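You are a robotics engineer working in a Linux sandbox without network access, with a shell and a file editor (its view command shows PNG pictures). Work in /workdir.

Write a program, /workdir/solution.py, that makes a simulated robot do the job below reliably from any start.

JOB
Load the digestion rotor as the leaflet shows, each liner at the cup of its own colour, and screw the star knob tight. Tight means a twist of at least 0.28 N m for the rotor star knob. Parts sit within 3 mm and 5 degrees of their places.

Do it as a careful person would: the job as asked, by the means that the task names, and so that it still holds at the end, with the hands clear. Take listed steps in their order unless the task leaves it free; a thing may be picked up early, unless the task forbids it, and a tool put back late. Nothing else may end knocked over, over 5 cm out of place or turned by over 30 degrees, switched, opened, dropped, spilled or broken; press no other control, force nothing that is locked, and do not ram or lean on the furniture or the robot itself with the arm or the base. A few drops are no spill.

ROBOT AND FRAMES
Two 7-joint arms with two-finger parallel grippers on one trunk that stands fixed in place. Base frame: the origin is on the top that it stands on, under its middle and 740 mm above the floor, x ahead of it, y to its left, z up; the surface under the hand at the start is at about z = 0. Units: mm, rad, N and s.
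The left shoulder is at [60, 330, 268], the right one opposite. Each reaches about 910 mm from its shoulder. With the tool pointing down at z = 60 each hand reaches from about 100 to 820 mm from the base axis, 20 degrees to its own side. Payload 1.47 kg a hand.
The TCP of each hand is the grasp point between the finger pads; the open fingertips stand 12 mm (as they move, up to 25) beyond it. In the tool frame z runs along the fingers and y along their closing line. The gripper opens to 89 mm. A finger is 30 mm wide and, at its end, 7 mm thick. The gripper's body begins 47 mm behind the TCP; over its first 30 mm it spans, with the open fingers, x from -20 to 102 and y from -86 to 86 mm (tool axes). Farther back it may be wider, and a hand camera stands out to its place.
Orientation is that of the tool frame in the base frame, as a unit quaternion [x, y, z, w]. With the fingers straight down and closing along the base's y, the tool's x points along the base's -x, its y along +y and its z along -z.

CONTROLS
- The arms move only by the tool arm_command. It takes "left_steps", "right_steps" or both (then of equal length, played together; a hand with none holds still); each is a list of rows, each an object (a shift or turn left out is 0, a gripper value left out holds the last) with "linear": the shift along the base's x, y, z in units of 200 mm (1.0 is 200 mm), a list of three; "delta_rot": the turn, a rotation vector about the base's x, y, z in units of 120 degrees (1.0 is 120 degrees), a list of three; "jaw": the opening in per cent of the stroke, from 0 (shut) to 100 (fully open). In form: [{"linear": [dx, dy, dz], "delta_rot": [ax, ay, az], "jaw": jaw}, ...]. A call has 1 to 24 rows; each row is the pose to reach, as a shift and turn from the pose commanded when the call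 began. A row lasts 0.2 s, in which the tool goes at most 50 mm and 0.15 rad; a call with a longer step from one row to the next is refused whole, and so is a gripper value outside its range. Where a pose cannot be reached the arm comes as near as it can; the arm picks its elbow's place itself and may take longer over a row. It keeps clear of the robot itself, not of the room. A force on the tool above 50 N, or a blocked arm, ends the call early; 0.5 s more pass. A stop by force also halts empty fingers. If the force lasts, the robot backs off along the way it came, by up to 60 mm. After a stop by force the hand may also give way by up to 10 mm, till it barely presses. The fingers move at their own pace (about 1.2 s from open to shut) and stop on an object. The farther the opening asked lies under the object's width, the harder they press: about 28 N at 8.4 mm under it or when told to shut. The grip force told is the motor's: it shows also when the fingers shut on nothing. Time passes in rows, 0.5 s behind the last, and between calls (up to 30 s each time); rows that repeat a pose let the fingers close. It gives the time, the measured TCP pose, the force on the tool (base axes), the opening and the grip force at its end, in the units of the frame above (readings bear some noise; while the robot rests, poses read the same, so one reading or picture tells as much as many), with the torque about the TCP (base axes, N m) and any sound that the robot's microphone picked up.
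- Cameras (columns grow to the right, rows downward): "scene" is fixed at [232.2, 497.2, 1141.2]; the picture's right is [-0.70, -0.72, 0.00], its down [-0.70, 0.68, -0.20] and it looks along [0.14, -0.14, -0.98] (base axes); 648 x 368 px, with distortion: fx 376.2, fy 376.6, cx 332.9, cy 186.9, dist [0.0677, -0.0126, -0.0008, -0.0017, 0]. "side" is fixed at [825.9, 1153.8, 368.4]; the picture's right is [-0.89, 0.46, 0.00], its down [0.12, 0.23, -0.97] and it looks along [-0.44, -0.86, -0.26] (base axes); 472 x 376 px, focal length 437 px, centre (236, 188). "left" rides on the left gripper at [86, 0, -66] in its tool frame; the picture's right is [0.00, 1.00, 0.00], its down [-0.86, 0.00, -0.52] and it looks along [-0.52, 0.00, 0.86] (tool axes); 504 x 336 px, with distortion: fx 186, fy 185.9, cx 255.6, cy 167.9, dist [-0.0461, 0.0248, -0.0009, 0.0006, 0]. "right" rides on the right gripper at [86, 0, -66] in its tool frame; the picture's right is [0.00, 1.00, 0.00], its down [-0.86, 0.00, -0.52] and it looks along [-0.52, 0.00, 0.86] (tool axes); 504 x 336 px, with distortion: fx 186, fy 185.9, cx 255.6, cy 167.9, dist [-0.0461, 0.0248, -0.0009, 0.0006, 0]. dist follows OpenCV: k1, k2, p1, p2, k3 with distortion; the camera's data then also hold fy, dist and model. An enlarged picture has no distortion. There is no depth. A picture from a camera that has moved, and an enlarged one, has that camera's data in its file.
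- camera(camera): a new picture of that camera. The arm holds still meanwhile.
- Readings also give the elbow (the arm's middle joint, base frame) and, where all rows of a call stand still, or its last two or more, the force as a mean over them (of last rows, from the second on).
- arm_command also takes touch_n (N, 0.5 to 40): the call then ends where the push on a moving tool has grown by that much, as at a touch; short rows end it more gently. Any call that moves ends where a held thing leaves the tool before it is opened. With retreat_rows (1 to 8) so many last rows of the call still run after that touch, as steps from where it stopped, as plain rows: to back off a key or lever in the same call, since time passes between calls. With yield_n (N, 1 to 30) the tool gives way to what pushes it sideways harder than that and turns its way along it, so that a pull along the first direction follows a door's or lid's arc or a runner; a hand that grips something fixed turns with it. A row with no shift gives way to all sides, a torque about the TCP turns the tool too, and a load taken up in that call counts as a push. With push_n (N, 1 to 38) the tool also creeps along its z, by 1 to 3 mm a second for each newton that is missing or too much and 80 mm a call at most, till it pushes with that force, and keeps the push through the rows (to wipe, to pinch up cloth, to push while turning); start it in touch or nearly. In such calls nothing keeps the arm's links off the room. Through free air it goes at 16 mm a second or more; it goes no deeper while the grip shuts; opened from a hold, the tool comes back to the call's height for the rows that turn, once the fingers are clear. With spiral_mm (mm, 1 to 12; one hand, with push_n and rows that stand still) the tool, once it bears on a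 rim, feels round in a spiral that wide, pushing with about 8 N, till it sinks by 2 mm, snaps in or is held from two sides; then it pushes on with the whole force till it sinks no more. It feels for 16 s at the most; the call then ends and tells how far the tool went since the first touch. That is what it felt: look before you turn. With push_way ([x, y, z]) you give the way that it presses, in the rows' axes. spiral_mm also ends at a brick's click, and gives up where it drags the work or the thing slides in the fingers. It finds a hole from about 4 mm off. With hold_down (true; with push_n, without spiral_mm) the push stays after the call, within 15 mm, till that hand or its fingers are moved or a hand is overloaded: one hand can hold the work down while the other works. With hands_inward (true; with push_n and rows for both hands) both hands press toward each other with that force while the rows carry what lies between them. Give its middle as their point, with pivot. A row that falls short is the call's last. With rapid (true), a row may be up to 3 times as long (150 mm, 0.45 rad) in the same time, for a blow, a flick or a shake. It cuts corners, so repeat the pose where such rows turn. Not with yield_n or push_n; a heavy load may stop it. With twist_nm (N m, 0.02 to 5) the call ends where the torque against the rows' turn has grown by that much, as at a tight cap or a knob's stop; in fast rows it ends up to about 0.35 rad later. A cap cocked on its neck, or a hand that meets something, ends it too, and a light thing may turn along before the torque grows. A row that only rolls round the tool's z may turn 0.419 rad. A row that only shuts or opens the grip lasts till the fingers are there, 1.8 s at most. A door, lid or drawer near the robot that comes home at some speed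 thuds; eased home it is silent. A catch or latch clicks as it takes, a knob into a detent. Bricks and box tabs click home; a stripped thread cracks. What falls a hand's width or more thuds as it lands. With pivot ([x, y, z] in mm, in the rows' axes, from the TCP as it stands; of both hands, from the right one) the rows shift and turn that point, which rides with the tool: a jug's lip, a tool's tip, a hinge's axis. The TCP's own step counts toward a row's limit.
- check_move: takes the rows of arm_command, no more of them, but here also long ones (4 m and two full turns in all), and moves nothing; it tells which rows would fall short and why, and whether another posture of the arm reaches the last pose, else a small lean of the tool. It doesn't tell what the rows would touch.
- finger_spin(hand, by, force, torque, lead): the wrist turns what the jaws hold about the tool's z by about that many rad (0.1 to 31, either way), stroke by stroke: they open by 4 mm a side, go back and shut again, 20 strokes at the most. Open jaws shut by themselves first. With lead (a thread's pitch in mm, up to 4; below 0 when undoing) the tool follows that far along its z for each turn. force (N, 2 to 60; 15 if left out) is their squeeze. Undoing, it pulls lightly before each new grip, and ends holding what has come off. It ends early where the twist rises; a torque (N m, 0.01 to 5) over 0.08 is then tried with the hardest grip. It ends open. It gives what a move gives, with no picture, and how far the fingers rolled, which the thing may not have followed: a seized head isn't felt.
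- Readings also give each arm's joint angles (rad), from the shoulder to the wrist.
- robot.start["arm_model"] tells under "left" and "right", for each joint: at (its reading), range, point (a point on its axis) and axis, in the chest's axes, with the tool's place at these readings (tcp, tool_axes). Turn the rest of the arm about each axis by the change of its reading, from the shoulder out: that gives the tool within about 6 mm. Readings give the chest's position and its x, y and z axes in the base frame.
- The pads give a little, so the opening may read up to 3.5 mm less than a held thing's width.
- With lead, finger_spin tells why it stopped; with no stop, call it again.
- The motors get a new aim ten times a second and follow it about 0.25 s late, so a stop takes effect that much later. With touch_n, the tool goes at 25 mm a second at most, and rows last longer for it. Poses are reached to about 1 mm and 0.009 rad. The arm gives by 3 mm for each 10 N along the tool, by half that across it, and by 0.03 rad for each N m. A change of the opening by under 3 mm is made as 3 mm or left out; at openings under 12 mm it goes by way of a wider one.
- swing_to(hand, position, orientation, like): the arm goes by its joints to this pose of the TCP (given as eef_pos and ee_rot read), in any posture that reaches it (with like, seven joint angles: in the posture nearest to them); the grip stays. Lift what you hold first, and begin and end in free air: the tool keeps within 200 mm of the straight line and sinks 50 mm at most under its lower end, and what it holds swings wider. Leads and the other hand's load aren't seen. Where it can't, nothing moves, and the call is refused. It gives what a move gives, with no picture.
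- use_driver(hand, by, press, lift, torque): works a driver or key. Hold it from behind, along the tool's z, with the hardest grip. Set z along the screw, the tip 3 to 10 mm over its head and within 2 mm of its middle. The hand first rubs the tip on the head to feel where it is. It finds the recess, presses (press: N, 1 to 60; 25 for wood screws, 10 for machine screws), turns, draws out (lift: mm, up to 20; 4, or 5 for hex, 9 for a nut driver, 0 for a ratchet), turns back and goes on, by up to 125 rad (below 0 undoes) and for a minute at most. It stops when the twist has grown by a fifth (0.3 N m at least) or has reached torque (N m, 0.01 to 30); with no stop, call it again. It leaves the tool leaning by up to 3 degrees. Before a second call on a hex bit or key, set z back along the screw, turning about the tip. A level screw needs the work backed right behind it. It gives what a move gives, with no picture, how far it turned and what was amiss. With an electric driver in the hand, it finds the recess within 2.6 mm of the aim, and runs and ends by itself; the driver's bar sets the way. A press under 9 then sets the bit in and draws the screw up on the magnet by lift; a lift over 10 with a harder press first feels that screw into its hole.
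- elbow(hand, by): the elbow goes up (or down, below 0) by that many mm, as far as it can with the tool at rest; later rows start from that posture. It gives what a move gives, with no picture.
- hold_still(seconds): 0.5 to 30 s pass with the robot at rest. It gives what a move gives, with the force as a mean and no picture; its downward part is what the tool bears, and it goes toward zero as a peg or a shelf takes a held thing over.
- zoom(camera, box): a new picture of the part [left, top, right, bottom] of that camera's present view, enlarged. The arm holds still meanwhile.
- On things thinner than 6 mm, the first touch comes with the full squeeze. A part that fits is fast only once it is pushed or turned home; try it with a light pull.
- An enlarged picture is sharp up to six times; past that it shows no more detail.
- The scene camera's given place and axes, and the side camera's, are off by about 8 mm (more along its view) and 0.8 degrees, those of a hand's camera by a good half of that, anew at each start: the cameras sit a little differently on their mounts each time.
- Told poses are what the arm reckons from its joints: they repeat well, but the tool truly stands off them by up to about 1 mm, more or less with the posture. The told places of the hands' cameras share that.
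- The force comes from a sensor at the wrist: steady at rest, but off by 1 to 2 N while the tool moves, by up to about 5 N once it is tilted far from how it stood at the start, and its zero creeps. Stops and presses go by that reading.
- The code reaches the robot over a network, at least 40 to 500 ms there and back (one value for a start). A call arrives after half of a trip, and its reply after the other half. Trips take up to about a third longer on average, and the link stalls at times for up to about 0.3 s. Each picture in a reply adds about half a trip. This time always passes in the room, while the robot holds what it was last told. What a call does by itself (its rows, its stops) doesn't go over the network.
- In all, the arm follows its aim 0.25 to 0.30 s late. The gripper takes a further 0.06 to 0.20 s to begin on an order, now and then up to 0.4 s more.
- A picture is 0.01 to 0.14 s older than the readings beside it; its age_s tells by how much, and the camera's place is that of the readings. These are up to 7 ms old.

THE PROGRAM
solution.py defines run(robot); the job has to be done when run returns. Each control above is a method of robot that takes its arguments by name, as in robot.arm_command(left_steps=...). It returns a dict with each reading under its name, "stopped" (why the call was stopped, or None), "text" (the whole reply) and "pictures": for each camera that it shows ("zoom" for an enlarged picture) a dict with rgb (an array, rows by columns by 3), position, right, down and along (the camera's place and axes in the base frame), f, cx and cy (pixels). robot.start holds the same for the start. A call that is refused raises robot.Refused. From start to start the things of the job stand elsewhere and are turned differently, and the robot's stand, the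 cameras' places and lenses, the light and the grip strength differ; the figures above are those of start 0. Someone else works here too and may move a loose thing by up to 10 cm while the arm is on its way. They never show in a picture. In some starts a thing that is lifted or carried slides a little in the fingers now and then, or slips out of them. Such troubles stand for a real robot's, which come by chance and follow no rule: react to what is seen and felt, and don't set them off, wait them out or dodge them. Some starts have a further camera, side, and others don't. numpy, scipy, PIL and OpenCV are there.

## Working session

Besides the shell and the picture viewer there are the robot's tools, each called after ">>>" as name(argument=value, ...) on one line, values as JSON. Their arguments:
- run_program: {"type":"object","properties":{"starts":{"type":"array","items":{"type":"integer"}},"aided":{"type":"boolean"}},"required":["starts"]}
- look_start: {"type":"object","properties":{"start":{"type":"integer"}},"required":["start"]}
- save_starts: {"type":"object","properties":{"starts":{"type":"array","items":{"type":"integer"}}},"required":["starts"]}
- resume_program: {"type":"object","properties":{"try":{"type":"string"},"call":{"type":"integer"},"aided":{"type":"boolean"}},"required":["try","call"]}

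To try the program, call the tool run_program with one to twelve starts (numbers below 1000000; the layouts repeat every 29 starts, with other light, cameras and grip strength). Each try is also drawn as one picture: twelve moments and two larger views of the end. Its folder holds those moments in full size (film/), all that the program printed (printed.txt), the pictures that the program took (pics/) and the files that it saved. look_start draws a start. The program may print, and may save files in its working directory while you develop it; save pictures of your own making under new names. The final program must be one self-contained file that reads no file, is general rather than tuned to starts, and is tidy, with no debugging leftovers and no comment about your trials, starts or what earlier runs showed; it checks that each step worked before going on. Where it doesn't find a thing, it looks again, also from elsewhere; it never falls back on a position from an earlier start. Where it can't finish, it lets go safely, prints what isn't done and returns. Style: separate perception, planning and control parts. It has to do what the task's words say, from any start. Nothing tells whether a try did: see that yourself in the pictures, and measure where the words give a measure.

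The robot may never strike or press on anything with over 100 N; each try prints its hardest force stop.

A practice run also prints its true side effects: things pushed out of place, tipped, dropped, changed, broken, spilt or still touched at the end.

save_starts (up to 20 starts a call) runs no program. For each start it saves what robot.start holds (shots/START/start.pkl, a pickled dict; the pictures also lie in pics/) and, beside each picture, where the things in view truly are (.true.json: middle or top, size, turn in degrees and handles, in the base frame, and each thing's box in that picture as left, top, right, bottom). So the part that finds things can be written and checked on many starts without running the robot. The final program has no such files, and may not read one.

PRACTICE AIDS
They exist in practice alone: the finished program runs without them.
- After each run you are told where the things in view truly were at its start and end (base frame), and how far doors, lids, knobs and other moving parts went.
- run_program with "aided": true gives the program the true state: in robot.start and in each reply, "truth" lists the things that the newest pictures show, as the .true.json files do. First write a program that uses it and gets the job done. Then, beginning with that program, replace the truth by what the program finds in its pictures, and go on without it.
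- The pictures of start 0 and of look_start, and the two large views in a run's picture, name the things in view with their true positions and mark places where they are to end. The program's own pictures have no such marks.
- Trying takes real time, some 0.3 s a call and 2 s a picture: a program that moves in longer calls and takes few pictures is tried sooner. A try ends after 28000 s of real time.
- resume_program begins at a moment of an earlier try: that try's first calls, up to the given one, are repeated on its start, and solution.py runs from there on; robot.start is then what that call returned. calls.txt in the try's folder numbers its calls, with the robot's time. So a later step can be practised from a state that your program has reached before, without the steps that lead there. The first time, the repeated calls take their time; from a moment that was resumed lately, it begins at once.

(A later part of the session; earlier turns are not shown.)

View /workdir/runs/054_start186/film.png

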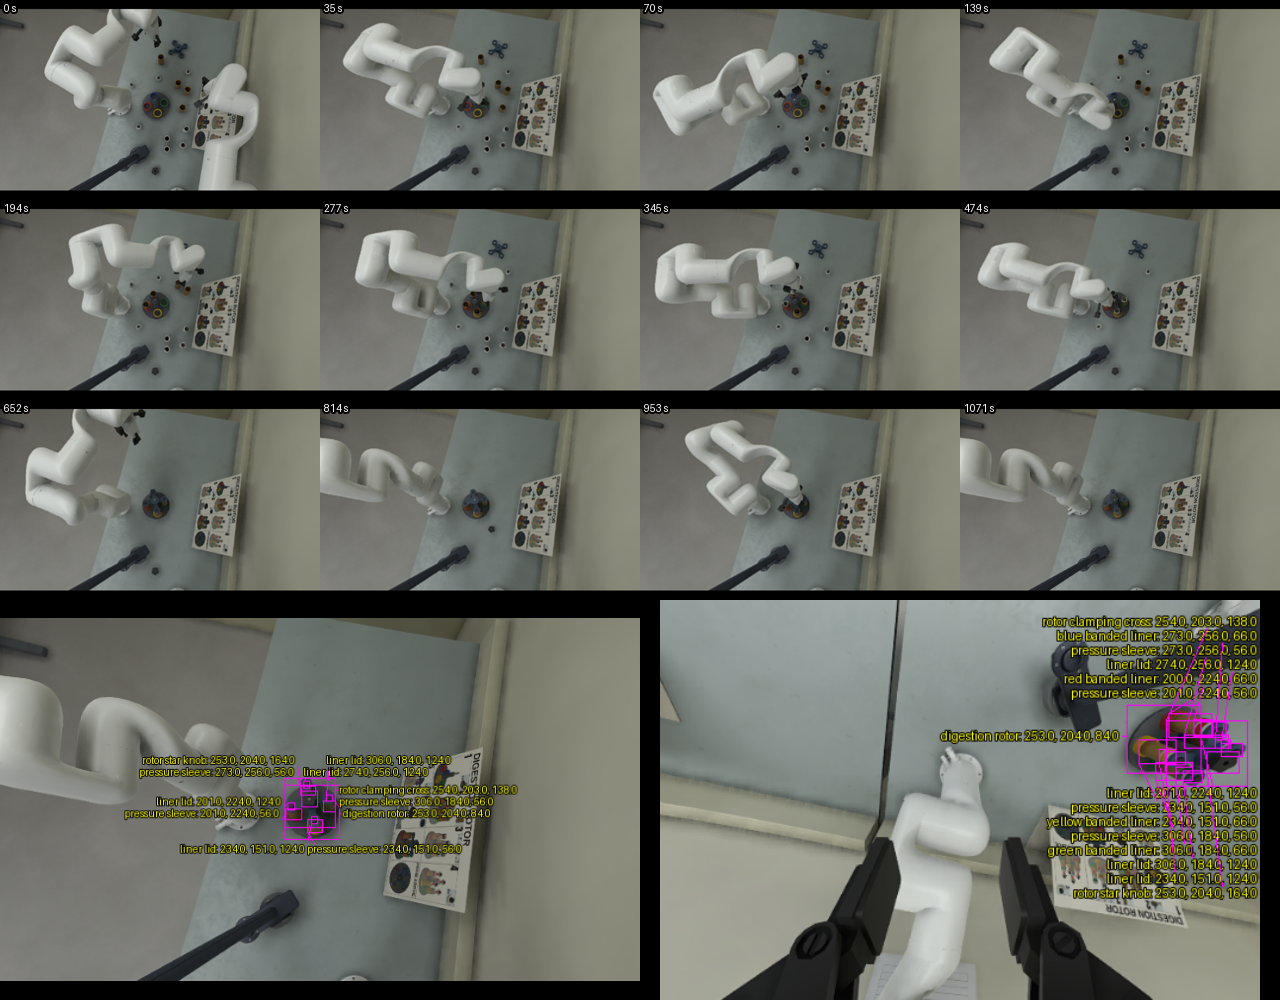

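```bash
cd /workdir && cat src/e_planning.py
```

```text
# ======================================================================================
# Planning
# ======================================================================================

DOWN = np.diag([1.0, -1.0, -1.0])   # the tool with its fingers straight down and its camera toward +x
FULL_GAP = 88.8
OVER_PARTS = 122.0                  # a height that clears every part standing on the table
OVER_ROTOR = SPINDLE_TOP + 15
MOST_ROLL = 2.4                     # of the wrist, either way from having the camera outward
PICK_SPARE, RELEASE_SPARE = 14.0, 9.0   # by how much the fingers open wider than a part
KNOB_STEP = KNOB.period / 2             # grips this far apart each have one pad on a lobe and one across two
LEANS = (0, 10, -10, 20, -20, 30, -30, 40)  # degrees
ANY_TURN, QUARTER_TURNS = np.arange(36) * np.pi / 18, np.arange(4) * np.pi / 2
MOST_LEAN = np.radians(77)


@dataclass(frozen=True)
class Grip:
    """Where a kind of part is gripped: from above when it stands, across its body when it has fallen."""
    width: float
    depths: tuple     # of the fingertips under the part's top: a deep, secure one, then any that needs less room
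    girth: float      # the width of its body
    stations: tuple   # heights in the part at which its body may be gripped, the best first


GRIPS = {SLEEVE: Grip(40.0, (44.0, 18.0), 40.0, (42, 56, 28, 70, 14, 80, 4)),
         LINER: Grip(32.0, (42.0, 17.0), 32.0, (66, 82, 52, 96, 36, 20, 6)),
         LID: Grip(18.0, (13.0,), 36.0, (10.5,)),
         CROSS: Grip(48.0, (18.0,), 48.0, (23,)),
         KNOB: Grip(42.0, (17.0,), 42.0, (12,))}


# ---- The shapes of the robot and the room ---------------------------------------------

def tool_turn(yaw, lean=0.0):
    """The tool with its camera toward `yaw` and its fingertips leaning away from the camera."""
    return turn(yaw) @ DOWN @ spin([0.0, -lean, 0.0])


def fingertip(gap):
    """How far the fingertips stand beyond the TCP."""
    return np.sqrt(59 ** 2 - (gap / 2 - 7.5) ** 2) - 34


def box_skin(step, *ranges):
    """Points on the faces of a box."""
    axes = [np.linspace(low, high, max(int(np.ceil((high - low) / step)), 1) + 1) for low, high in ranges]
    points = np.array(list(itertools.product(*axes)))
    return points[np.any(np.isclose(points[..., None], np.array(ranges)), axis=(1, 2))]


@lru_cache
def hand_skin(gap):
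    """Points on the hand and its camera, in the tool frame."""
    tip, inner = fingertip(gap), gap / 2
    link_y, link_z = 52 + 0.39 * gap, -39 - 0.31 * gap
    finger = np.vstack([box_skin(11, (-16, 16), (inner, inner + 7), (tip - 9, tip)),
                        box_skin(11, (-16, 16), (inner, inner + 14), (tip - 40, tip - 9)),
                        *(box_skin(16, (-16, 16), (y - 8, y), (z - 20, z))
                          for y, z in np.linspace((inner + 17, tip - 42), (link_y, link_z), 4))])
    return np.vstack([finger, finger * [1, -1, 1],
                      box_skin(14, (-27, 27), (-51, 51), (-70, -47)), box_skin(19, (-37, 37), (-51, 51), (-155, -70)),
                      box_skin(12, (-55, -37), (-17, 17), (-120, -84)), box_skin(14, (75, 108), (-14, 14), (-100, -64)),
                      box_skin(14, (50, 75), (-14, 14), (-125, -90))])


def fingers(tool, gap):
    """The fingers as a thing that hides others from the hand's camera."""
    tip = fingertip(gap)
    pads = [(x, side * (gap / 2 + 6), 7.0, tip - 40, tip + 1) for x in (-11, 0, 11) for side in (-1, 1)]
    links = [(x, side * (gap / 2 + y), 14.0, -70, tip - z)
             for x in (-6, 6) for side in (-1, 1) for y, z in ((13, 30), (30, 50))]
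    return Thing(Kind("fingers", tuple(pads + links)), tool)


def rod(start, end, radius):
    axis = np.asarray(end, float) - start
    length = np.linalg.norm(axis)
    return Thing(Kind("rod", ((0, 0, radius, -0.6 * radius, length + 0.6 * radius),)),
                 Pose(np.asarray(start, float), turn_between(UP, axis / length)))


MAST = [Thing(Kind("mast", ((0, 0, 47.0, 0, 87.0),) + tuple((x, y, 18.0, 85.0, 106.0) for x in range(-105, 57, 20)
                                                            for y in (-12, 12))), Pose.standing(0, 0)),
        rod((-5, 0, 105), (-190, 0, 815), 19.0)]


@dataclass
class Room:
    """What is in an arm's way: things, the leaflet (known to within `doubt`) and the walls behind and beside it."""
    things: list
    leaflet: Pose
    doubt: float = 0.0

    def without(self, *things):
        return replace(self, things=[thing for thing in self.things if thing not in things])

    def cleared(self, spot, *kinds):
        """The room without the things of these kinds that stand at a spot."""
        return self.without(*(thing for thing in self.things
                              if thing.kind in kinds and level_distance(thing.pose.p, spot) < 10))

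    def behind_leaflet(self, points):
        """The distance of points from the leaflet and the walls."""
        across, back, up = np.moveaxis((points - self.leaflet.p) @ self.leaflet.R, -1, 0)
        stand = np.maximum(np.maximum(np.abs(across) - LEAFLET_WIDTH / 2, up - LEAFLET_LENGTH * np.cos(LEAFLET_LEAN)),
                           up * np.sin(LEAFLET_LEAN) - back * np.cos(LEAFLET_LEAN))
        return np.min([stand, WALL_BEHIND_LEAFLET - back, WALL_LEFT_OF_LEAFLET + across], axis=0) - self.doubt

    def distance(self, points, horizon=120.0):
        """The distance of points from the nearest obstacle, exact up to `horizon`."""
        distance = self.behind_leaflet(points)
        for thing in self.things:
            centre, radius = thing.ball
            near = ((points - centre) ** 2).sum(-1) < (radius + horizon) ** 2
            distance[near] = np.minimum(distance[near], distance_to(thing, points[near]))
        return distance

    def in_front(self, points, eye):
        """Whether points can be seen from `eye` past the leaflet."""
        return self.behind_leaflet(np.linspace(points, eye, 16)).min(0) > -self.doubt

    def could_stand(self, spots):
        """Whether a part's middle could be over these spots of the table."""
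        return self.distance(spots * [1, 1, 0] + 6 * UP, 30.0) > 8


class Linkage:
    """An arm in the posture that keeps its elbow up, in the upright plane through its wrist."""
    FOREARM_KINK = 0.222
    WRIST_SPAN = 144.0, 636.0   # least and greatest distance from the shoulder
    COLUMN_RADIUS = 68.0        # the robot keeps its hand out of a column this wide,
    FOOT = 11.0, 96.0           # which at the foot reaches farther ahead by this much, up to this height
    KEEP_OUT = 62.0             # and it keeps its two arms this far apart

    def __init__(self, model, chest):
        joints, tool = chest.place(model["point"]), chest.place(model["tcp"])
        self.shoulder = joints[1]
        self.upper, self.fore = np.linalg.norm(joints[3] - joints[1]), np.linalg.norm(joints[5] - joints[3])
        self.back = (tool - joints[5]) @ chest.R @ model["tool_axes"][2]
        self.aside = np.sqrt(np.sum((tool - joints[5]) ** 2) - self.back ** 2)
        self.sense = np.sign(model["axis"][0][2])

    def posture(self, p, R, most_roll=MOST_ROLL):
        """For tool poses: the arm's bends (shoulder, elbow, wrist, behind the tool), and its slack in mm."""
        along = R[..., 2]
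        hub = p - self.back * along
        forearm = toward(heading(hub - self.shoulder))
        for _ in range(3):
            outward = unit(forearm - along * (forearm * along).sum(-1, keepdims=True))
            wrist = hub - self.aside * outward
            ray = wrist - self.shoulder
            span, radius, level = np.linalg.norm(ray, axis=-1), level_distance(ray, 0), toward(heading(ray))
            cosine = (self.upper ** 2 + span ** 2 - self.fore ** 2) / (2 * self.upper * span)
            rise = (np.arctan2(ray[..., 2], radius) + np.arccos(np.clip(cosine, -1, 1)))[..., None]
            elbow = self.shoulder + self.upper * (level * np.cos(rise) + UP * np.sin(rise))
            drop = np.arcsin(unit(wrist - elbow)[..., 2:]) - self.FOREARM_KINK
            forearm = level * np.cos(drop) + UP * np.sin(drop)
        bend = -(along * (UP * np.cos(drop) - level * np.sin(drop))).sum(-1)
        roll = np.arccos(np.clip((R[..., 0] * outward).sum(-1), -1, 1))
        slack = np.min([span - self.WRIST_SPAN[0], self.WRIST_SPAN[1] - span,
                        level_distance(hub, self.shoulder) - self.aside - 45,
                        200 * (bend - 0.25), 200 * (most_roll - roll), 200 * (2.9 - np.abs(heading(ray)))], axis=0)
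        return np.stack([np.broadcast_to(self.shoulder, p.shape), elbow, wrist, hub], axis=-2), slack

    def roll(self, tool):
        return wrap(heading(tool.R[:, 0]) - heading(tool.p - self.shoulder))

    def rough_joints(self, tool, joints):
        """Joint angles that lead to this posture, with the wrist rolled the short way from where `joints` have it."""
        roll = joints[6] + wrap(-self.sense * self.roll(tool) - joints[6])
        return np.array([self.sense * heading(tool.p - self.shoulder), 0.0, 0.0, 2.0, 0.0, 1.3, roll])

    def shape(self, tool, elbow=None, spare=KEEP_OUT):
        """The whole arm as things, thicker by `spare`."""
        shoulder, planned, wrist, hub = self.posture(tool.p, tool.R)[0]
        elbow = planned if elbow is None else elbow
        links = [(shoulder * [1, 1, 0] + 28 * UP, shoulder, 52.0), (shoulder, elbow, 65.0), (elbow, wrist, 65.0),
                 (wrist, hub, 55.0), (hub, tool.p, 55.0), (*tool.place([[0, -60, -60], [0, 60, -60]]), 45.0),
                 (*tool.place([[0, 0, -95], [85, 0, -85]]), 38.0)]
        return [rod(start, end, radius + spare) for start, end, radius in links]

    def margins(self, room, tools, skin):
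        """For each tool pose, how far the arm and `skin` keep from the room and the table; and the arm's slack.

        The fingertips may come down to the table.
        """
        p, R = stacked(tools)
        bends, slack = self.posture(p, R)
        links = np.concatenate([bends, (p - 155 * R[..., 2])[:, None]], axis=1)
        links = np.linspace(links[:, :-1], links[:, 1:], 8, axis=2)
        arm = (np.minimum(room.distance(links), links[..., 2]) - np.array([60, 58, 48, 45])[:, None]).min((1, 2))
        points = skin @ R.transpose(0, 2, 1) + p[:, None]
        column = np.hypot(level_distance(points, self.shoulder), np.maximum(points[..., 2] - self.shoulder[2], 0))
        foot = np.maximum(level_distance(points, self.shoulder + [self.FOOT[0], 0, 0]) - self.COLUMN_RADIUS,
                          points[..., 2] - self.FOOT[1])
        hand = np.min([room.distance(points, 45.0), column - self.COLUMN_RADIUS, foot], axis=(0, 2))
        return np.min([arm, hand, points[:, skin[:, 2] < -25, 2].min(1)], axis=0), slack


# ---- Where to grip, and where to look from --------------------------------------------

def grip_pose(kind, yaw, lean, depth, cornered=1.0):
    """The tool in a part's own frame, gripping it. A leaning pad takes the part more or less near its lower corner."""
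    R, aside = tool_turn(yaw, lean), 18 * lean * cornered
    contact = np.array([aside, 0.0, fingertip(GRIPS[kind].width)])
    corner_drop = (16 - abs(aside)) * np.sin(abs(lean))
    return Pose((kind.height - depth + corner_drop) * UP - R @ contact, R)


def best_descents(arm, room, tools, gap, rise, penalties=0.0):
    """Tool poses that the hand can come straight down to from `rise` above: (worth, pose), best first."""
    p, R = stacked(tools)
    slack = np.min([arm.posture(p + height * UP, R)[1] for height in np.linspace(0, rise, 4)], axis=0)
    ranked = []
    for tool, spare, penalty in zip(tools, slack, np.broadcast_to(penalties, len(tools))):
        if spare > 0:
            heights = np.linspace(0, rise, int(rise / 35) + 2)
            margin = arm.margins(room, [tool.raised(height) for height in heights], hand_skin(gap))[0].min()
            if margin > 1:
                worth = np.interp(margin, (1, 3.5, 5, 14), (-15, 0, 5, 14)) + np.interp(spare, (0, 6, 30), (-6, 0.6, 3))
                ranked.append((worth - 1.5 * abs(arm.roll(tool)) - penalty, tool))
    return sorted(ranked, key=lambda item: -item[0])


def pick_poses(arm, room, part, lean, depth, rise=OVER_PARTS):
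    """Tool poses with this lean that grip a standing part from above: (worth, pose), best first."""
    yaws = KNOB_STEP * (np.arange(10) + 0.5) if part.kind is KNOB else np.arange(24) * np.pi / 12
    upright = Pose.standing(*part.pose.p, yaw=part.pose.yaw)
    corners = [1.0] if abs(lean) < 0.3 else [1.0, 0.55, 0.1] if part.kind.long else [1.0, 0.55]
    grips = list(itertools.product(yaws, corners))
    tools = [upright @ grip_pose(part.kind, yaw, lean, depth, cornered) for yaw, cornered in grips]
    penalties = [6 * (1 - cornered) for _, cornered in grips]
    return best_descents(arm, room.without(part), tools, GRIPS[part.kind].width + PICK_SPARE, rise, penalties)


def put_poses(arm, room, hold, gap, place, turns, rise, view=None):
    """Tool poses that set a held part (at `hold` in the tool frame) at `place`, the camera toward `view` if given."""
    tools = [place @ Pose.standing(0, 0, yaw=yaw) @ hold.inverse() for yaw in turns]
    askew = 0.0 if view is None else np.abs(wrap(np.array([tool.yaw for tool in tools]) - view))
    return best_descents(arm, room, tools, gap, rise, 6 * np.maximum(askew - 1.3, 0))


def held_by(tool, part):
    """A part in the frame of a tool that grips it."""
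    return carried(tool.inverse(), [part])[0].facing(-UP)


def rests_of(held, gap):
    """Ways to leave a held part on the table at the origin, the most upright first: (the part's tilt, tool pose)."""
    skin, closing = hand_skin(gap), held.pose.R[1]

    def rest(R):
        """The tool with the part turned like this, and how far over the table the part is let go."""
        part = Thing(held.kind, Pose(np.zeros(3), R))
        tool = part.pose @ held.pose.inverse()
        lowest = min(part.lowest, (tool.place(skin)[:, 2] - np.where(skin[:, 2] < -25, 6.0, 1.0)).min())
        return tool.raised(-lowest), part.lowest - lowest

    if abs(closing[2]) > 0.35:   # held askew, it can only be left as it is
        yield Pose(np.zeros(3), DOWN @ held.pose.R).tilt, rest(DOWN @ held.pose.R)[0]
        return
    for tilt in np.radians((0, 90) if held.kind.long else range(0, 121, 12)):
        for side in (1, -1):
            tool, drop = rest(spin([0.0, side * tilt, 0.0]) @ turn(np.pi / 2 - heading(closing)))
            if -tool.R[2, 2] > np.cos(MOST_LEAN) and drop < (0.1 if held.kind.long else 8.0):
                yield tilt, tool
                break


def within_reach(arm, rest, spots):
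    """Whether the arm can set a part down in this way at some of the spots."""
    turns = np.array([turn(yaw) for yaw in ANY_TURN[::2]])
    p = np.array(spots)[:, None] + turns @ rest.p
    R = np.broadcast_to(turns @ rest.R, p.shape + (3,))
    return (np.minimum(arm.posture(p, R)[1], arm.posture(p + OVER_PARTS * UP, R)[1]) > 5).sum() > 6


def body_grips(part, yaws):
    """Tool poses that grip a fallen part's body with the closing line level, each with a penalty."""
    grip = GRIPS[part.kind]
    for yaw, lean, station, bite in itertools.product(yaws, np.radians(range(-60, 46, 15)), grip.stations, (13.5, 7.5)):
        contact, R = part.pose.place(station * UP), tool_turn(yaw, lean)
        drop = min(bite, contact[2] - 2.5)   # of the pads' lowest corner under the contact
        aside = (16 - 0.75 * drop) * np.clip(lean / 0.8, -1, 1)
        behind = (drop - (16 - abs(aside)) * np.sin(abs(lean))) / np.cos(lean)
        tool = Pose(contact - R @ [aside, 0.0, fingertip(grip.girth) - behind], R)
        yield tool, 4 * lean ** 2 + grip.stations.index(station) + 3 * (bite < 10)


def righting_poses(arm, room, part, spare, spots):
    """Grips on a fallen part as (worth, pose), best first. The more upright it can be left at the spots, the better.

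    A small part that is hemmed in is taken from any side, just to get it into the open.
    """
    def descents(yaws, offsets=(0.0,)):
        tools, penalties = zip(*((tool.shifted(offset * toward(tool.yaw)), penalty + 0.5 * abs(offset))
                                 for tool, penalty in body_grips(part, yaws) for offset in offsets))
        options = best_descents(arm, room.without(part), tools, girth + spare, OVER_PARTS, penalties)
        return [option for option in options if distance_to(part, option[1].place(hand_skin(girth + 6))).min() > 1.5]

    girth, ranked = GRIPS[part.kind].girth, []
    square = heading(part.pose.R[:, 2]) + np.array([0, np.pi])
    for worth, tool in descents(square if np.sin(part.pose.tilt) > 0.1 else ANY_TURN[::3]):
        rests = ((tilt, rest) for tilt, rest in rests_of(held_by(tool, part), girth + RELEASE_SPARE)
                 if within_reach(arm, rest, spots))
        ranked += [(worth - 25 * tilt - 6 * (1 + rest.R[2, 2]), tool) for tilt, rest in itertools.islice(rests, 1)]
    if not ranked and part.kind.small:
        return [(worth - 70, tool) for worth, tool in descents(ANY_TURN[::2], (0.0, -9.0, 9.0))]
    return sorted(ranked, key=lambda item: -item[0])


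def free_turns(arm, room, tool):
    """How far the hand on the knob can turn back and on, as whole numbers of steps (back first)."""
    limits = []
    for way in (1, -1):
        tools = [Pose(tool.p, turn(way * half * KNOB_STEP / 2) @ tool.R) for half in range(1, 17)]
        margin, slack = arm.margins(room, tools, hand_skin(GRIPS[KNOB].width + PICK_SPARE))
        limits.append(way * (int(np.argmin(np.append((margin > 6) & (slack > 0), False))) // 2))
    return limits


# ---- Ways through the air -------------------------------------------------------------

def polar(arm, tool):
    """A tool pose as heading, radius, height, roll and tilt (two numbers) about the arm's column."""
    angle, roll = heading(tool.p - arm.shoulder), arm.roll(tool)
    tilt = Rotation.from_matrix(turn(-angle - roll) @ tool.R @ DOWN).as_rotvec()
    return np.array([angle, level_distance(tool.p, arm.shoulder), tool.p[2], roll, *tilt])


def from_polar(arm, x):
    return Pose(arm.shoulder * [1, 1, 0] + x[1] * toward(x[0]) + x[2] * UP, turn(x[0] + x[3]) @ spin(x[4:]) @ DOWN)


def polar_leg(arm, start, end):
    """Tool poses a row apart from one polar pose to another."""
    change = end - start
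    length = np.linalg.norm([change[0] * max(start[1], end[1]), change[1], change[2]])
    angle = abs(change[0] + change[3]) + np.linalg.norm(change[4:])
    count = int(np.ceil(max(length / 40, angle / 0.135)))
    return [from_polar(arm, start + change * step / count) for step in range(1, count + 1)]


def detours(a, b):
    """Lists of stops that lead from one polar pose to another, the plainest first."""
    def by_way_of(radii, lift, slant=0.0):
        stops = [a + slant * (b - a), b + slant * (a - b)]
        for stop, radius in zip(stops, radii):
            stop[1:3] = radius, max(a[2], b[2]) + lift
        return [a, *stops, b]

    yield [a, b]
    for lift, bulge, slant in sorted(itertools.product((0, 40, 90, 160), (0, 70, -70, 150, -150), (0.0, 0.25)),
                                     key=lambda detour: detour[0] + abs(detour[1]) + 100 * detour[2]):
        yield by_way_of((a[1] + bulge, b[1] + bulge), lift, slant)
    for lift, radius in itertools.product((0, 70, 150), (min(a[1], b[1]), 350, 230)):
        yield by_way_of((radius, radius), lift)


def plan_way(arm, room, start, goal, skin, roll=None):
    """Legs of tool poses from start to goal that keep clear of the room, or None."""
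    def slack(tools):
        """On the way, the wrist's roll only goes from what it is to what it is to be."""
        return arm.posture(*stacked(tools), most_roll=np.inf)[1].min()

    a, b = polar(arm, start), polar(arm, goal)
    if roll is not None:
        a[3] = roll + wrap(a[3] - roll)
    margins = arm.margins(room, [start, goal], skin)[0]
    best, best_cost = None, np.inf
    for stops in detours(a, b):
        legs = [leg for leg in (polar_leg(arm, *pair) for pair in zip(stops, stops[1:])) if leg]
        tools = [tool for leg in legs for tool in leg]
        if not tools:
            return []
        if slack(tools) < min(slack([start, goal]), 0) - 5:
            continue
        margin = arm.margins(room, tools, skin)[0]
        gone = np.array([[np.linalg.norm(tool.p - end.p) for end in (start, goal)] for tool in tools])
        wanted = np.minimum((margins - 2 + 0.15 * gone).min(1), 22.0)
        cost = np.maximum(wanted - margin, 0).max()
        if cost < best_cost and margin.min() > min(*margins, 10.0) - 3:
            best, best_cost = legs, cost
        if best_cost == 0:
            break
    return best


def parking_poses(arm, room, work):
    """Poses for an idle arm that it can swing to from the last spot of the work, the farthest from them all first."""
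    angles = np.radians(np.arange(-160, 161, 10))
    home = np.abs(angles - heading(work[-1] - arm.shoulder)).argmin()
    found = []
    for radius, height in ((190, 550), (260, 470), (260, 550), (330, 470), (330, 550), (450, 420), (450, 500)):
        tools = [from_polar(arm, np.array([angle, radius, height, 0, 0, 0, 0])) for angle in angles]
        margin, slack = arm.margins(room, tools, hand_skin(FULL_GAP))
        free = (margin > 20) & (slack > 0)
        for i, tool in enumerate(tools):
            if free[min(i, home):max(i, home) + 1].all():
                bends = np.vstack([arm.posture(tool.p, tool.R)[0][1:], tool.place([100, 0, 0])])
                distances = level_distance(bends[:, None], work).min(1)
                apart = min(distances.min() + 0.2 * distances.mean(), 650)
                found.append((apart + 0.2 * height - 0.1 * radius - 2 * abs(angles[i] - angles[home]), tool))
    return [tool for _, tool in sorted(found, key=lambda item: -item[0])]


def viewing_pose(arm, room, spot, height, roll, skin):
    """A free pose with this roll, as nearly at `height` over the spot as may be; or None."""
    angle, radius = heading(spot - arm.shoulder), level_distance(spot, arm.shoulder)
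    changes = sorted(itertools.product((0, 40, -40, 90, -90, -160, -240), (0, 50, 100)), key=lambda c: abs(c[0]) + c[1])
    for outward, upward in changes:
        tool = from_polar(arm, np.array([angle, radius + outward, height + upward, roll, 0, 0, 0]))
        margin, slack = arm.margins(room, [tool], skin)
        if margin[0] > 20 and slack[0] > 0:
            return tool
    return None
```

```bash
cd /workdir && sed -n 1,3p runs/054_start186/calls.txt | cut -c1-300; sed -n 365,440p runs/054_start186/calls.txt | cut -c1-220; ls runs/054_start186/pics | tail -60 | tr '\n' ' '
```

```text
1 3.8 s swing_to
2 5.6 s swing_to
3 8.2 s swing_to
365 716.8 s arm_command
366 718.5 s elbow
367 718.8 s camera
368 719.5 s check_move
369 721.1 s arm_command
370 726.0 s arm_command
371 726.4 s zoom
372 728.8 s arm_command
373 729.2 s zoom
374 731.1 s arm_command
375 732.7 s arm_command
376 738.4 s arm_command
377 738.8 s zoom
378 764.3 s arm_command
379 764.7 s zoom
380 765.3 s check_move
381 770.3 s arm_command
382 773.5 s arm_command
383 775.0 s arm_command
384 781.2 s arm_command
385 802.4 s arm_command
386 813.9 s arm_command
387 815.9 s arm_command
388 818.4 s swing_to
389 820.0 s swing_to
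390 822.6 s swing_to
391 824.6 s swing_to
392 827.2 s swing_to
393 829.1 s swing_to
394 829.5 s camera
395 830.2 s check_move
396 831.8 s arm_command
397 836.9 s arm_command
398 837.3 s zoom
399 840.3 s arm_command
400 840.8 s zoom
401 842.8 s arm_command
402 844.4 s arm_command
403 846.5 s arm_command
404 851.3 s arm_command
405 851.7 s zoom
406 853.6 s arm_command
407 854.0 s zoom
408 854.8 s check_move
409 856.5 s arm_command
410 859.4 s arm_command
411 863.0 s arm_command
412 864.8 s arm_command
413 866.9 s arm_command
414 867.2 s zoom
415 868.4 s zoom
416 870.8 s arm_command
417 875.3 s arm_command
418 879.6 s arm_command
419 881.2 s elbow
420 883.0 s arm_command
421 884.9 s arm_command
422 886.2 s arm_command
423 887.8 s arm_command
424 889.5 s arm_command
425 897.3 s arm_command
426 898.8 s arm_command
427 902.0 s arm_command
428 903.5 s arm_command
429 905.2 s arm_command
430 910.2 s arm_command
431 911.6 s arm_command
432 914.7 s arm_command
433 916.3 s arm_command
434 917.9 s arm_command
435 924.4 s arm_command
436 926.0 s arm_command
437 929.1 s arm_command
438 930.6 s arm_command
439 932.4 s arm_command
440 938.5 s arm_command
346_zoom.json 346_zoom.png 348_zoom.json 348_zoom.png 354_zoom.json 354_zoom.png 356_zoom.json 356_zoom.png 358_zoom.json 358_zoom.png 364_zoom.json 364_zoom.png 367_left.json 367_left.png 371_zoom.json 371_zoom.png 374_zoom.json 374_zoom.png 379_zoom.json 379_zoom.png 381_zoom.json 381_zoom.png 388_zoom.json 388_zoom.png 397_zoom.json 397_zoom.png 399_zoom.json 399_zoom.png 402_zoom.json 402_zoom.png 404_zoom.json 404_zoom.png 409_right.json 409_right.png 414_right.json 414_right.png 419_zoom.json 419_zoom.png 421_zoom.json 421_zoom.png 425_zoom.json 425_zoom.png 428_zoom.json 428_zoom.png 444_left.json 444_left.png 448_zoom.json 448_zoom.png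 450_zoom.json 450_zoom.png 455_zoom.json 455_zoom.png 457_zoom.json 457_zoom.png 465_zoom.json 465_zoom.png 466_zoom.json 466_zoom.png 551_zoom.json 551_zoom.png 
```

```bash
cd /workdir && cat src/g_control.py; cat dev_log.py; cat mk_resume.py
```

```text
# ======================================================================================
# Control
# ======================================================================================

class Trouble(Exception):
    """A step went otherwise than planned; after a new look it may be tried again."""


def straight(start, goal, step=40.0):
    """Tool poses a row apart along a straight line."""
    shift, rotation = goal.p - start.p, Rotation.from_matrix(goal.R @ start.R.T).as_rotvec()
    count = int(np.ceil(max(np.linalg.norm(shift) / step, np.linalg.norm(rotation) / 0.12, 1)))
    return [Pose(start.p + shift * i / count, spin(rotation * i / count) @ start.R) for i in range(1, count + 1)]


class Hand:
    """One arm with its gripper and camera."""
    ROWS_IN_A_CALL = 22

    def __init__(self, robot, side):
        self.robot, self.side, self.reading = robot, side, robot.start
        chest = Pose(np.array(self.reading["chest position"]), np.array(self.reading["chest axes"]).T)
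        self.arm = Linkage(self.reading["arm_model"][side], chest)
        self.mount = np.zeros(6)
        self.lens = Picture(self.reading["pictures"][side], self.mount)
        self.camera_in_tool = self.tool.inverse() @ self.lens.told
        self.calibrated = False
        self.wary = False  # after bumping into something, it moves slowly and stops at a touch
        self.balked = []   # tool poses that the arm turned out not to reach
        self.held = None   # the part in the fingers, with its pose in the tool frame
        self.width = 0.0   # of what the fingers last closed on

    # ---- Readings

    def read(self, name):
        return np.asarray(self.reading[f"{self.side}_{name}"], float)

    @property
    def tool(self):
        return Pose(self.read("eef_pos"), Rotation.from_quat(self.read("ee_rot")).as_matrix())

    @property
    def gap(self):
        return float(self.read("finger_gap"))

    @property
    def load(self):
        """The held part, in the base frame."""
        return replace(self.held, pose=self.tool @ self.held.pose)

    def shape(self, spare=Linkage.KEEP_OUT):
        return self.arm.shape(self.tool, self.read("elbow"), spare)

    def skin(self):
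        """Points on the hand and on what it holds, which may slide down a little, in the tool frame."""
        skin = hand_skin(round(self.gap))
        if self.held is None:
            return skin
        return np.vstack([skin, thing_skin(self.held), thing_skin(self.held) + [0, 0, 15]])

    @property
    def grips(self):
        """Whether the fingers press on something as wide as what they were to close on."""
        return -5.0 < self.gap - self.width < 3.0 and self.read("finger_force") > 5

    # ---- Pictures

    def picture(self):
        return Picture(self.robot.camera(camera=self.side)["pictures"][self.side], self.mount)

    def close_up(self, points):
        """An enlarged picture that holds these points."""
        view = copy(self.lens)
        view.told = self.tool @ self.camera_in_tool
        pixels = np.clip(view.project(points), 0, view.size)
        size = view.size * np.clip(((np.ptp(pixels, axis=0) + 8) / view.size).max(), 1 / 6, 1)
        corner = np.clip((pixels.min(0) + pixels.max(0) - size) / 2, 0, view.size - size)
        box = [int(round(edge)) for edge in (*corner, *(corner + size))]
        return Picture(self.robot.zoom(camera=self.side, box=box)["pictures"]["zoom"], self.mount)

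    # ---- Moves

    def rows(self, tools):
        now = self.tool
        return [{"linear": ((tool.p - now.p) / 200).tolist(),
                 "delta_rot": (Rotation.from_matrix(tool.R @ now.R.T).as_rotvec() / np.radians(120)).tolist()}
                for tool in tools]

    def call(self, method, **arguments):
        """One order to the robot; returns why it was stopped, or None."""
        try:
            self.reading = getattr(self.robot, method)(**arguments)
        except self.robot.Refused as refusal:
            raise Trouble(f"the robot refused a move: {refusal}")
        return self.reading["stopped"]

    def command(self, rows, **options):
        return self.call("arm_command", **{f"{self.side}_steps": rows}, **options)

    def play(self, tools, **options):
        """Goes through tool poses, a row each; returns why it was stopped, or None."""
        calls = -(-len(tools) // self.ROWS_IN_A_CALL)
        for indices in np.array_split(np.arange(len(tools)), calls):
            stopped = self.command(self.rows([tools[i] for i in indices]), **options)
            if stopped:
                return stopped
            if not self.tool.is_near(tools[indices[-1]], 9.0, 0.1):
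                log("short", self.reading["text"][:400])
                raise Trouble("the hand fell short of its goal")
        return None

    def check_way(self, goal):
        """Makes sure that the arm can go straight to a pose."""
        reply = self.robot.check_move(**{f"{self.side}_steps": self.rows(straight(self.tool, goal, 25.0))})
        if "fall short" in reply["text"]:
            log("check", reply["text"][:400])
            self.balked.append(goal)
            raise Trouble("the arm can't reach the pose")

    def check_arrival(self, goal, stopped):
        if stopped:
            self.wary |= "force" in stopped or "blocked" in stopped
            raise Trouble(f"a move was stopped: {stopped}")
        if not self.tool.is_near(goal, 4.0, 0.055):
            raise Trouble("the hand fell short of its goal")

    def follow(self, legs):
        """Goes along legs of tool poses, coming to rest at each corner."""
        tools = [tool for leg in legs for tool in leg + leg[-1:]]
        if tools:
            self.check_arrival(tools[-1], self.play(tools + tools[-1:], **({"touch_n": 15.0} if self.wary else {})))

    def move(self, goal, step=40.0):
        self.follow([straight(self.tool, goal, step)])

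    def swing(self, legs):
        """Goes along legs of tool poses by the joints, a few rows at a time."""
        for leg in legs:
            for indices in np.array_split(np.arange(len(leg)), -(-len(leg) // 7)):
                tool = leg[indices[-1]]
                stopped = self.call("swing_to", hand=self.side, position=tool.p.tolist(),
                                    orientation=Rotation.from_matrix(tool.R).as_quat().tolist(),
                                    like=self.arm.rough_joints(tool, self.read("joint angles")).tolist())
                log("swung", self.side, self.read("joint angles"), self.tool.p - tool.p)
                self.check_arrival(tool, stopped)

    def travel(self, goal, room):
        """Goes to a pose by a way that keeps clear of the room, and puts the elbow up.

        Rows give half of any turn about the column to the upper arm's own joint. Wound far, that joint flips the
        shoulder over, so wide turns go by the joints.
        """
        start, joints = self.tool, self.read("joint angles")
        legs = plan_way(self.arm, room, start, goal, self.skin(), -self.arm.sense * joints[6])
        if legs is None:
            raise Trouble("there is no free way")
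        turned = self.arm.sense * (polar(self.arm, goal)[0] - polar(self.arm, start)[0])
        if abs(joints[2] + turned / 2) > 0.95 and abs(joints[2]) < 2.0:
            self.swing(legs)
        else:
            self.follow(legs)
        tool = self.tool
        if np.linalg.norm(self.arm.posture(tool.p, tool.R)[0][1] - self.read("elbow")) > 70:
            self.call("elbow", hand=self.side, by=200)
        log("arrived", self.side, self.read("joint angles"))

    def feel_down(self, goal, edges=(), touch=4.0):
        """Goes straight down to a pose, slowly past the given tool heights; returns whether it touched."""
        heights, z = [], self.tool.p[2]
        while z > goal.p[2]:
            room_below = min([z - edge - 3.0 for edge in edges if z > edge - 2.5], default=20.0)
            z = max(z - np.clip(room_below, 1.2, 20.0), goal.p[2])
            heights.append(z)
        return bool(heights) and self.play([goal.raised(z - goal.p[2]) for z in heights], touch_n=touch) is not None

    def twist(self, angle, step=0.25, sink=0.0, axis=None, **options):
        """Turns the hand about an upright axis while it goes down by `sink`; returns why it was stopped, or None."""
        arm = np.zeros(3) if axis is None else self.tool.p - axis
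        rows = [{"linear": ((turn(turned) @ arm - arm - sink * turned / angle * UP) / 200).tolist(),
                 "delta_rot": [0.0, 0.0, turned / np.radians(120)]}
                for turned in np.linspace(0, angle, int(np.ceil(abs(angle) / step)) + 1)[1:].tolist()]
        return self.command(rows, **options) if rows else None

    def set_gap(self, gap):
        self.command([{"jaw": float(np.clip(100 * gap / FULL_GAP, 0, 100))}])

    def close_on(self, width, least=None):
        """Closes the fingers on a thing of this width or, if it may turn between them, of at least `least`."""
        self.set_gap((least or width) - 10)
        self.width = float(np.clip(self.gap + 1.0, least or width, width))
        log("gripped", self.gap, self.read("finger_force"), self.read("contact_force"))
        if not self.grips:
            raise Trouble("the fingers did not close on the part")

    def release(self):
        self.set_gap(self.width + RELEASE_SPARE)
        self.held = None


class Wrench:
    """A hand round the knob, which turns it clockwise in strokes between two limits (in knob steps from `tool`)."""

    def __init__(self, hand, tool, back, on):
        self.hand = hand
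        self.tool = Pose(tool.p, turn(back * KNOB_STEP) @ tool.R)   # where the first stroke begins
        self.stroke = (back - on) * KNOB_STEP
        self.used = 0.0    # of the present stroke
        self.sunk = 0.0    # mm of thread since the start
        self.zero = None   # the torque and force read with open fingers

    def sense(self):
        """The twist on the knob, and the force that presses it down."""
        return np.array([self.hand.read("moment")[2], self.hand.read("contact_force")[2]]) - self.zero

    def take_hold(self, needed):
        """Grips the knob with that much of the stroke still to come, going back for it if need be."""
        hand = self.hand
        if self.zero is not None and self.stroke - self.used >= needed:
            return
        hand.set_gap(GRIPS[KNOB].width + PICK_SPARE)
        back = KNOB_STEP * np.floor(self.used / KNOB_STEP + 0.1)
        if hand.twist(back, step=0.4):
            raise Trouble("the hand was stopped on its way back")
        self.used -= back
        hand.move(Pose(self.tool.p - self.sunk * UP, turn(hand.tool.yaw) @ DOWN))
        self.zero = hand.read("moment")[2], hand.read("contact_force")[2]
        hand.close_on(GRIPS[KNOB].width)

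    def turn_on(self, angle, press=0.0, **options):
        """Turns the knob on, following its thread and going `press` deeper; returns why it was stopped, or None."""
        start = self.hand.tool.yaw
        stopped = self.hand.twist(-angle, sink=angle * THREAD_PITCH / (2 * np.pi) + press, **options)
        turned = (start - self.hand.tool.yaw + 0.3) % (2 * np.pi) - 0.3
        self.used += turned
        self.sunk += turned * THREAD_PITCH / (2 * np.pi)
        if angle > 0.02: log("  turned", angle, turned, self.sunk, self.hand.tool.p - self.tool.p + self.sunk * UP, self.hand.gap, self.hand.read("contact_force"), self.hand.read("moment"), self.sense())
        return stopped

    def run(self, slowly):
        """Turns the knob on while it goes lightly; returns whether it met resistance."""
        self.take_hold(0.3)
        step = 0.11 if slowly else 0.25
        return self.turn_on(min(self.stroke - self.used, 22 * step), step=step, twist_nm=0.1) is not None

    def tighten(self, wanted):
        """Turns on in small steps until the twist is what is wanted; returns the greatest twist.

        A single reading chatters while the pads are loaded, so the twist is the mean of the last few.
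        The hand bears down a little, since only the rotor's grip on the table holds against the twist.
        """
        self.take_hold(0.9)
        readings, best, pressed = [], 0.0, 0.0
        while best < wanted and len(readings) < (45 if best > 0.15 else 30):
            press = np.clip(0.1 * (2.0 - self.sense()[1]), 0.0, min(0.5, 4.0 - pressed))
            self.turn_on(0.016, press)
            pressed += press
            readings.append(self.sense()[0])
            best = max(best, sum(readings[-7:]) / 7)
        log("  tight", best, len(readings), pressed, self.sense(), np.array(readings[-14:]))
        return best
np.set_printoptions(precision=2, suppress=True, linewidth=200)
_N = [0]; _T = [None]
_LOG = []
def _fmt(a):
    if isinstance(a, (float, np.floating)): return "%.2f" % a
    if isinstance(a, (list, tuple)): return "[" + " ".join(map(_fmt, a)) + "]"
    return str(a)
def log(*args):
    with open("log.txt", "a") as f: f.write(" ".join(map(_fmt, args)) + "\n")
def debug_picture(pic, ts, others, name):
    im = cv2.resize(np.ascontiguousarray(pic.rgb[..., ::-1]), None, fx=1.5, fy=1.5)
    for t in ts:
        P, _ = outline(pic, t, others)
        for u in (pic.project(t.pose.place(P)) + .5) * 1.5 - .5:
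            cv2.circle(im, (int(u[0] * 8), int(u[1] * 8)), 5, (255, 0, 255), -1, cv2.LINE_AA, 3)
    _N[0] += 1
    cv2.imwrite("d%03d_%s.jpg" % (_N[0], name), im)
    log("   pic", _N[0])
_run = run
def run(robot):
    import pickle, time, builtins
    count = [0]
    class Spy:
        Refused = robot.Refused
        start = robot.start
        def __getattr__(self, name):
            def call(**k):
                count[0] += 1
                r = getattr(robot, name)(**k); _T[0] = r.get("truth")
                if r.get("stopped") or name in ("finger_spin", "elbow"): log("    [call %d %s] %s" % (count[0], name, r.get("stopped")), r["text"][:300].replace("\n", " | ") if name == "finger_spin" else "")
                return r
            return call
    global log, print
    _log = log
    def log(*a): _log("%3d" % count[0], *a)
    def print(*a): builtins.print(*a); log("PRINT", *a)
    t0 = time.time(); c0 = time.process_time()
    try: _run(Spy())
    finally: builtins.print("real %.0f s, cpu %.0f s, calls %d" % (time.time() - t0, time.process_time() - c0, count[0]))
_find_held = find_held
def find_held(picture, part, tool, others):
    import pickle
    seen = _find_held(picture, part, tool, others)
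    P = lambda pose: (pose.p, pose.R)
    pickle.dump(dict(pic={k: v for k, v in picture.__dict__.items() if k not in ("_maps", "told")}, told=P(picture.told), kind=part.kind.name, guess=P(part.pose), seen=P(seen.pose),
                     tool=P(tool), gap=2 * (others[0].kind.solids[1][1] - 6) + 4, truth=_T[0]), open("h%03d.pkl" % (_N[0] + 1), "wb"))
    return seen
"""python3 mk_resume.py RUNDIR CALL : builds a solution.py that goes on from that call, with the state read from the log"""
import sys,re,subprocess
from devlib import *
d,call=sys.argv[1],int(sys.argv[2]); n=int(d.rstrip('/').split('start')[-1])
lines=[l for l in open(d+'/log.txt') if l.split()[0].isdigit() and int(l.split()[0])<=call]
T=true_things(n); rotor=[t for t in T if t.kind is ROTOR][0]; L=true_leaflet(n)
seated=list(dict.fromkeys(m.group(1) for l in lines if (m:=re.search(r'seated (.*?) \[',l))))
lost=[(m.group(1)) for l in lines if (m:=re.search(r'lost at \[(.*?)\]',l))][-1]
kind=[l.split()[2] for l in lines if l.split()[1]=='pick'][-1]
side=[l.split()[2] for l in lines if l.split()[1]=='choice'][-1]
mounts={s:mount_of(d,s).tolist() for s in ('left','right')}
open('dev_resume.py','w').write(f'''
_Bench = Bench
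def Bench(robot):
    import pickle
    now = robot.start
    class R:
        Refused = robot.Refused
        start = pickle.load(open('/workdir/shots/{n}/start.pkl', 'rb'))
        def __getattr__(self, k): return getattr(robot, k)
    b = _Bench(R())
    for h in b.hands:
        h.reading = now; h.mount[:] = {mounts}[h.side]; h.calibrated = bool(h.mount.any())
    b.rotor = Thing(ROTOR, Pose.standing(*{rotor.pose.p[:2].tolist()}, yaw={rotor.pose.yaw}))
    b.colours = ["green", "blue", "red", "yellow"]
    b.leaflet, b.doubt = Pose.standing(*{L.p[:2].tolist()}, yaw={L.yaw}), 6.0
    b.hands.sort(key=lambda hand: level_distance(hand.arm.shoulder, b.rotor.pose.p))
    b.hand, b.idle = sorted(b.hands, key=lambda h: h.side != "{side}")
    b.table = list(np.array({[t.pose.p.tolist() for t in T if t.kind is not ROTOR]}))
    def survey():
        for seat in Loader(b).seats():
            if str(seat) in {seated}: b.loaded[seat] = Thing(seat.kind, seat.pose, seat.colour if seat.kind is LINER else None)
        b.lost = [Thing({kind.upper()}, Pose.standing(*{[float(x) for x in lost.split()][:2]}))]
        b.hand.width = GRIPS[{kind.upper()}].width
        Loader(b).back_off()
        b.check_rotor()
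        b.search()
    b.survey = survey
    return b
_work = Loader.work
def work(self):
    self.checked = set(self.bench.loaded)
    _work(self)
Loader.work = work
''')
subprocess.run(['python3','build.py','dev_log.py','dev_resume.py']+sys.argv[3:])
```

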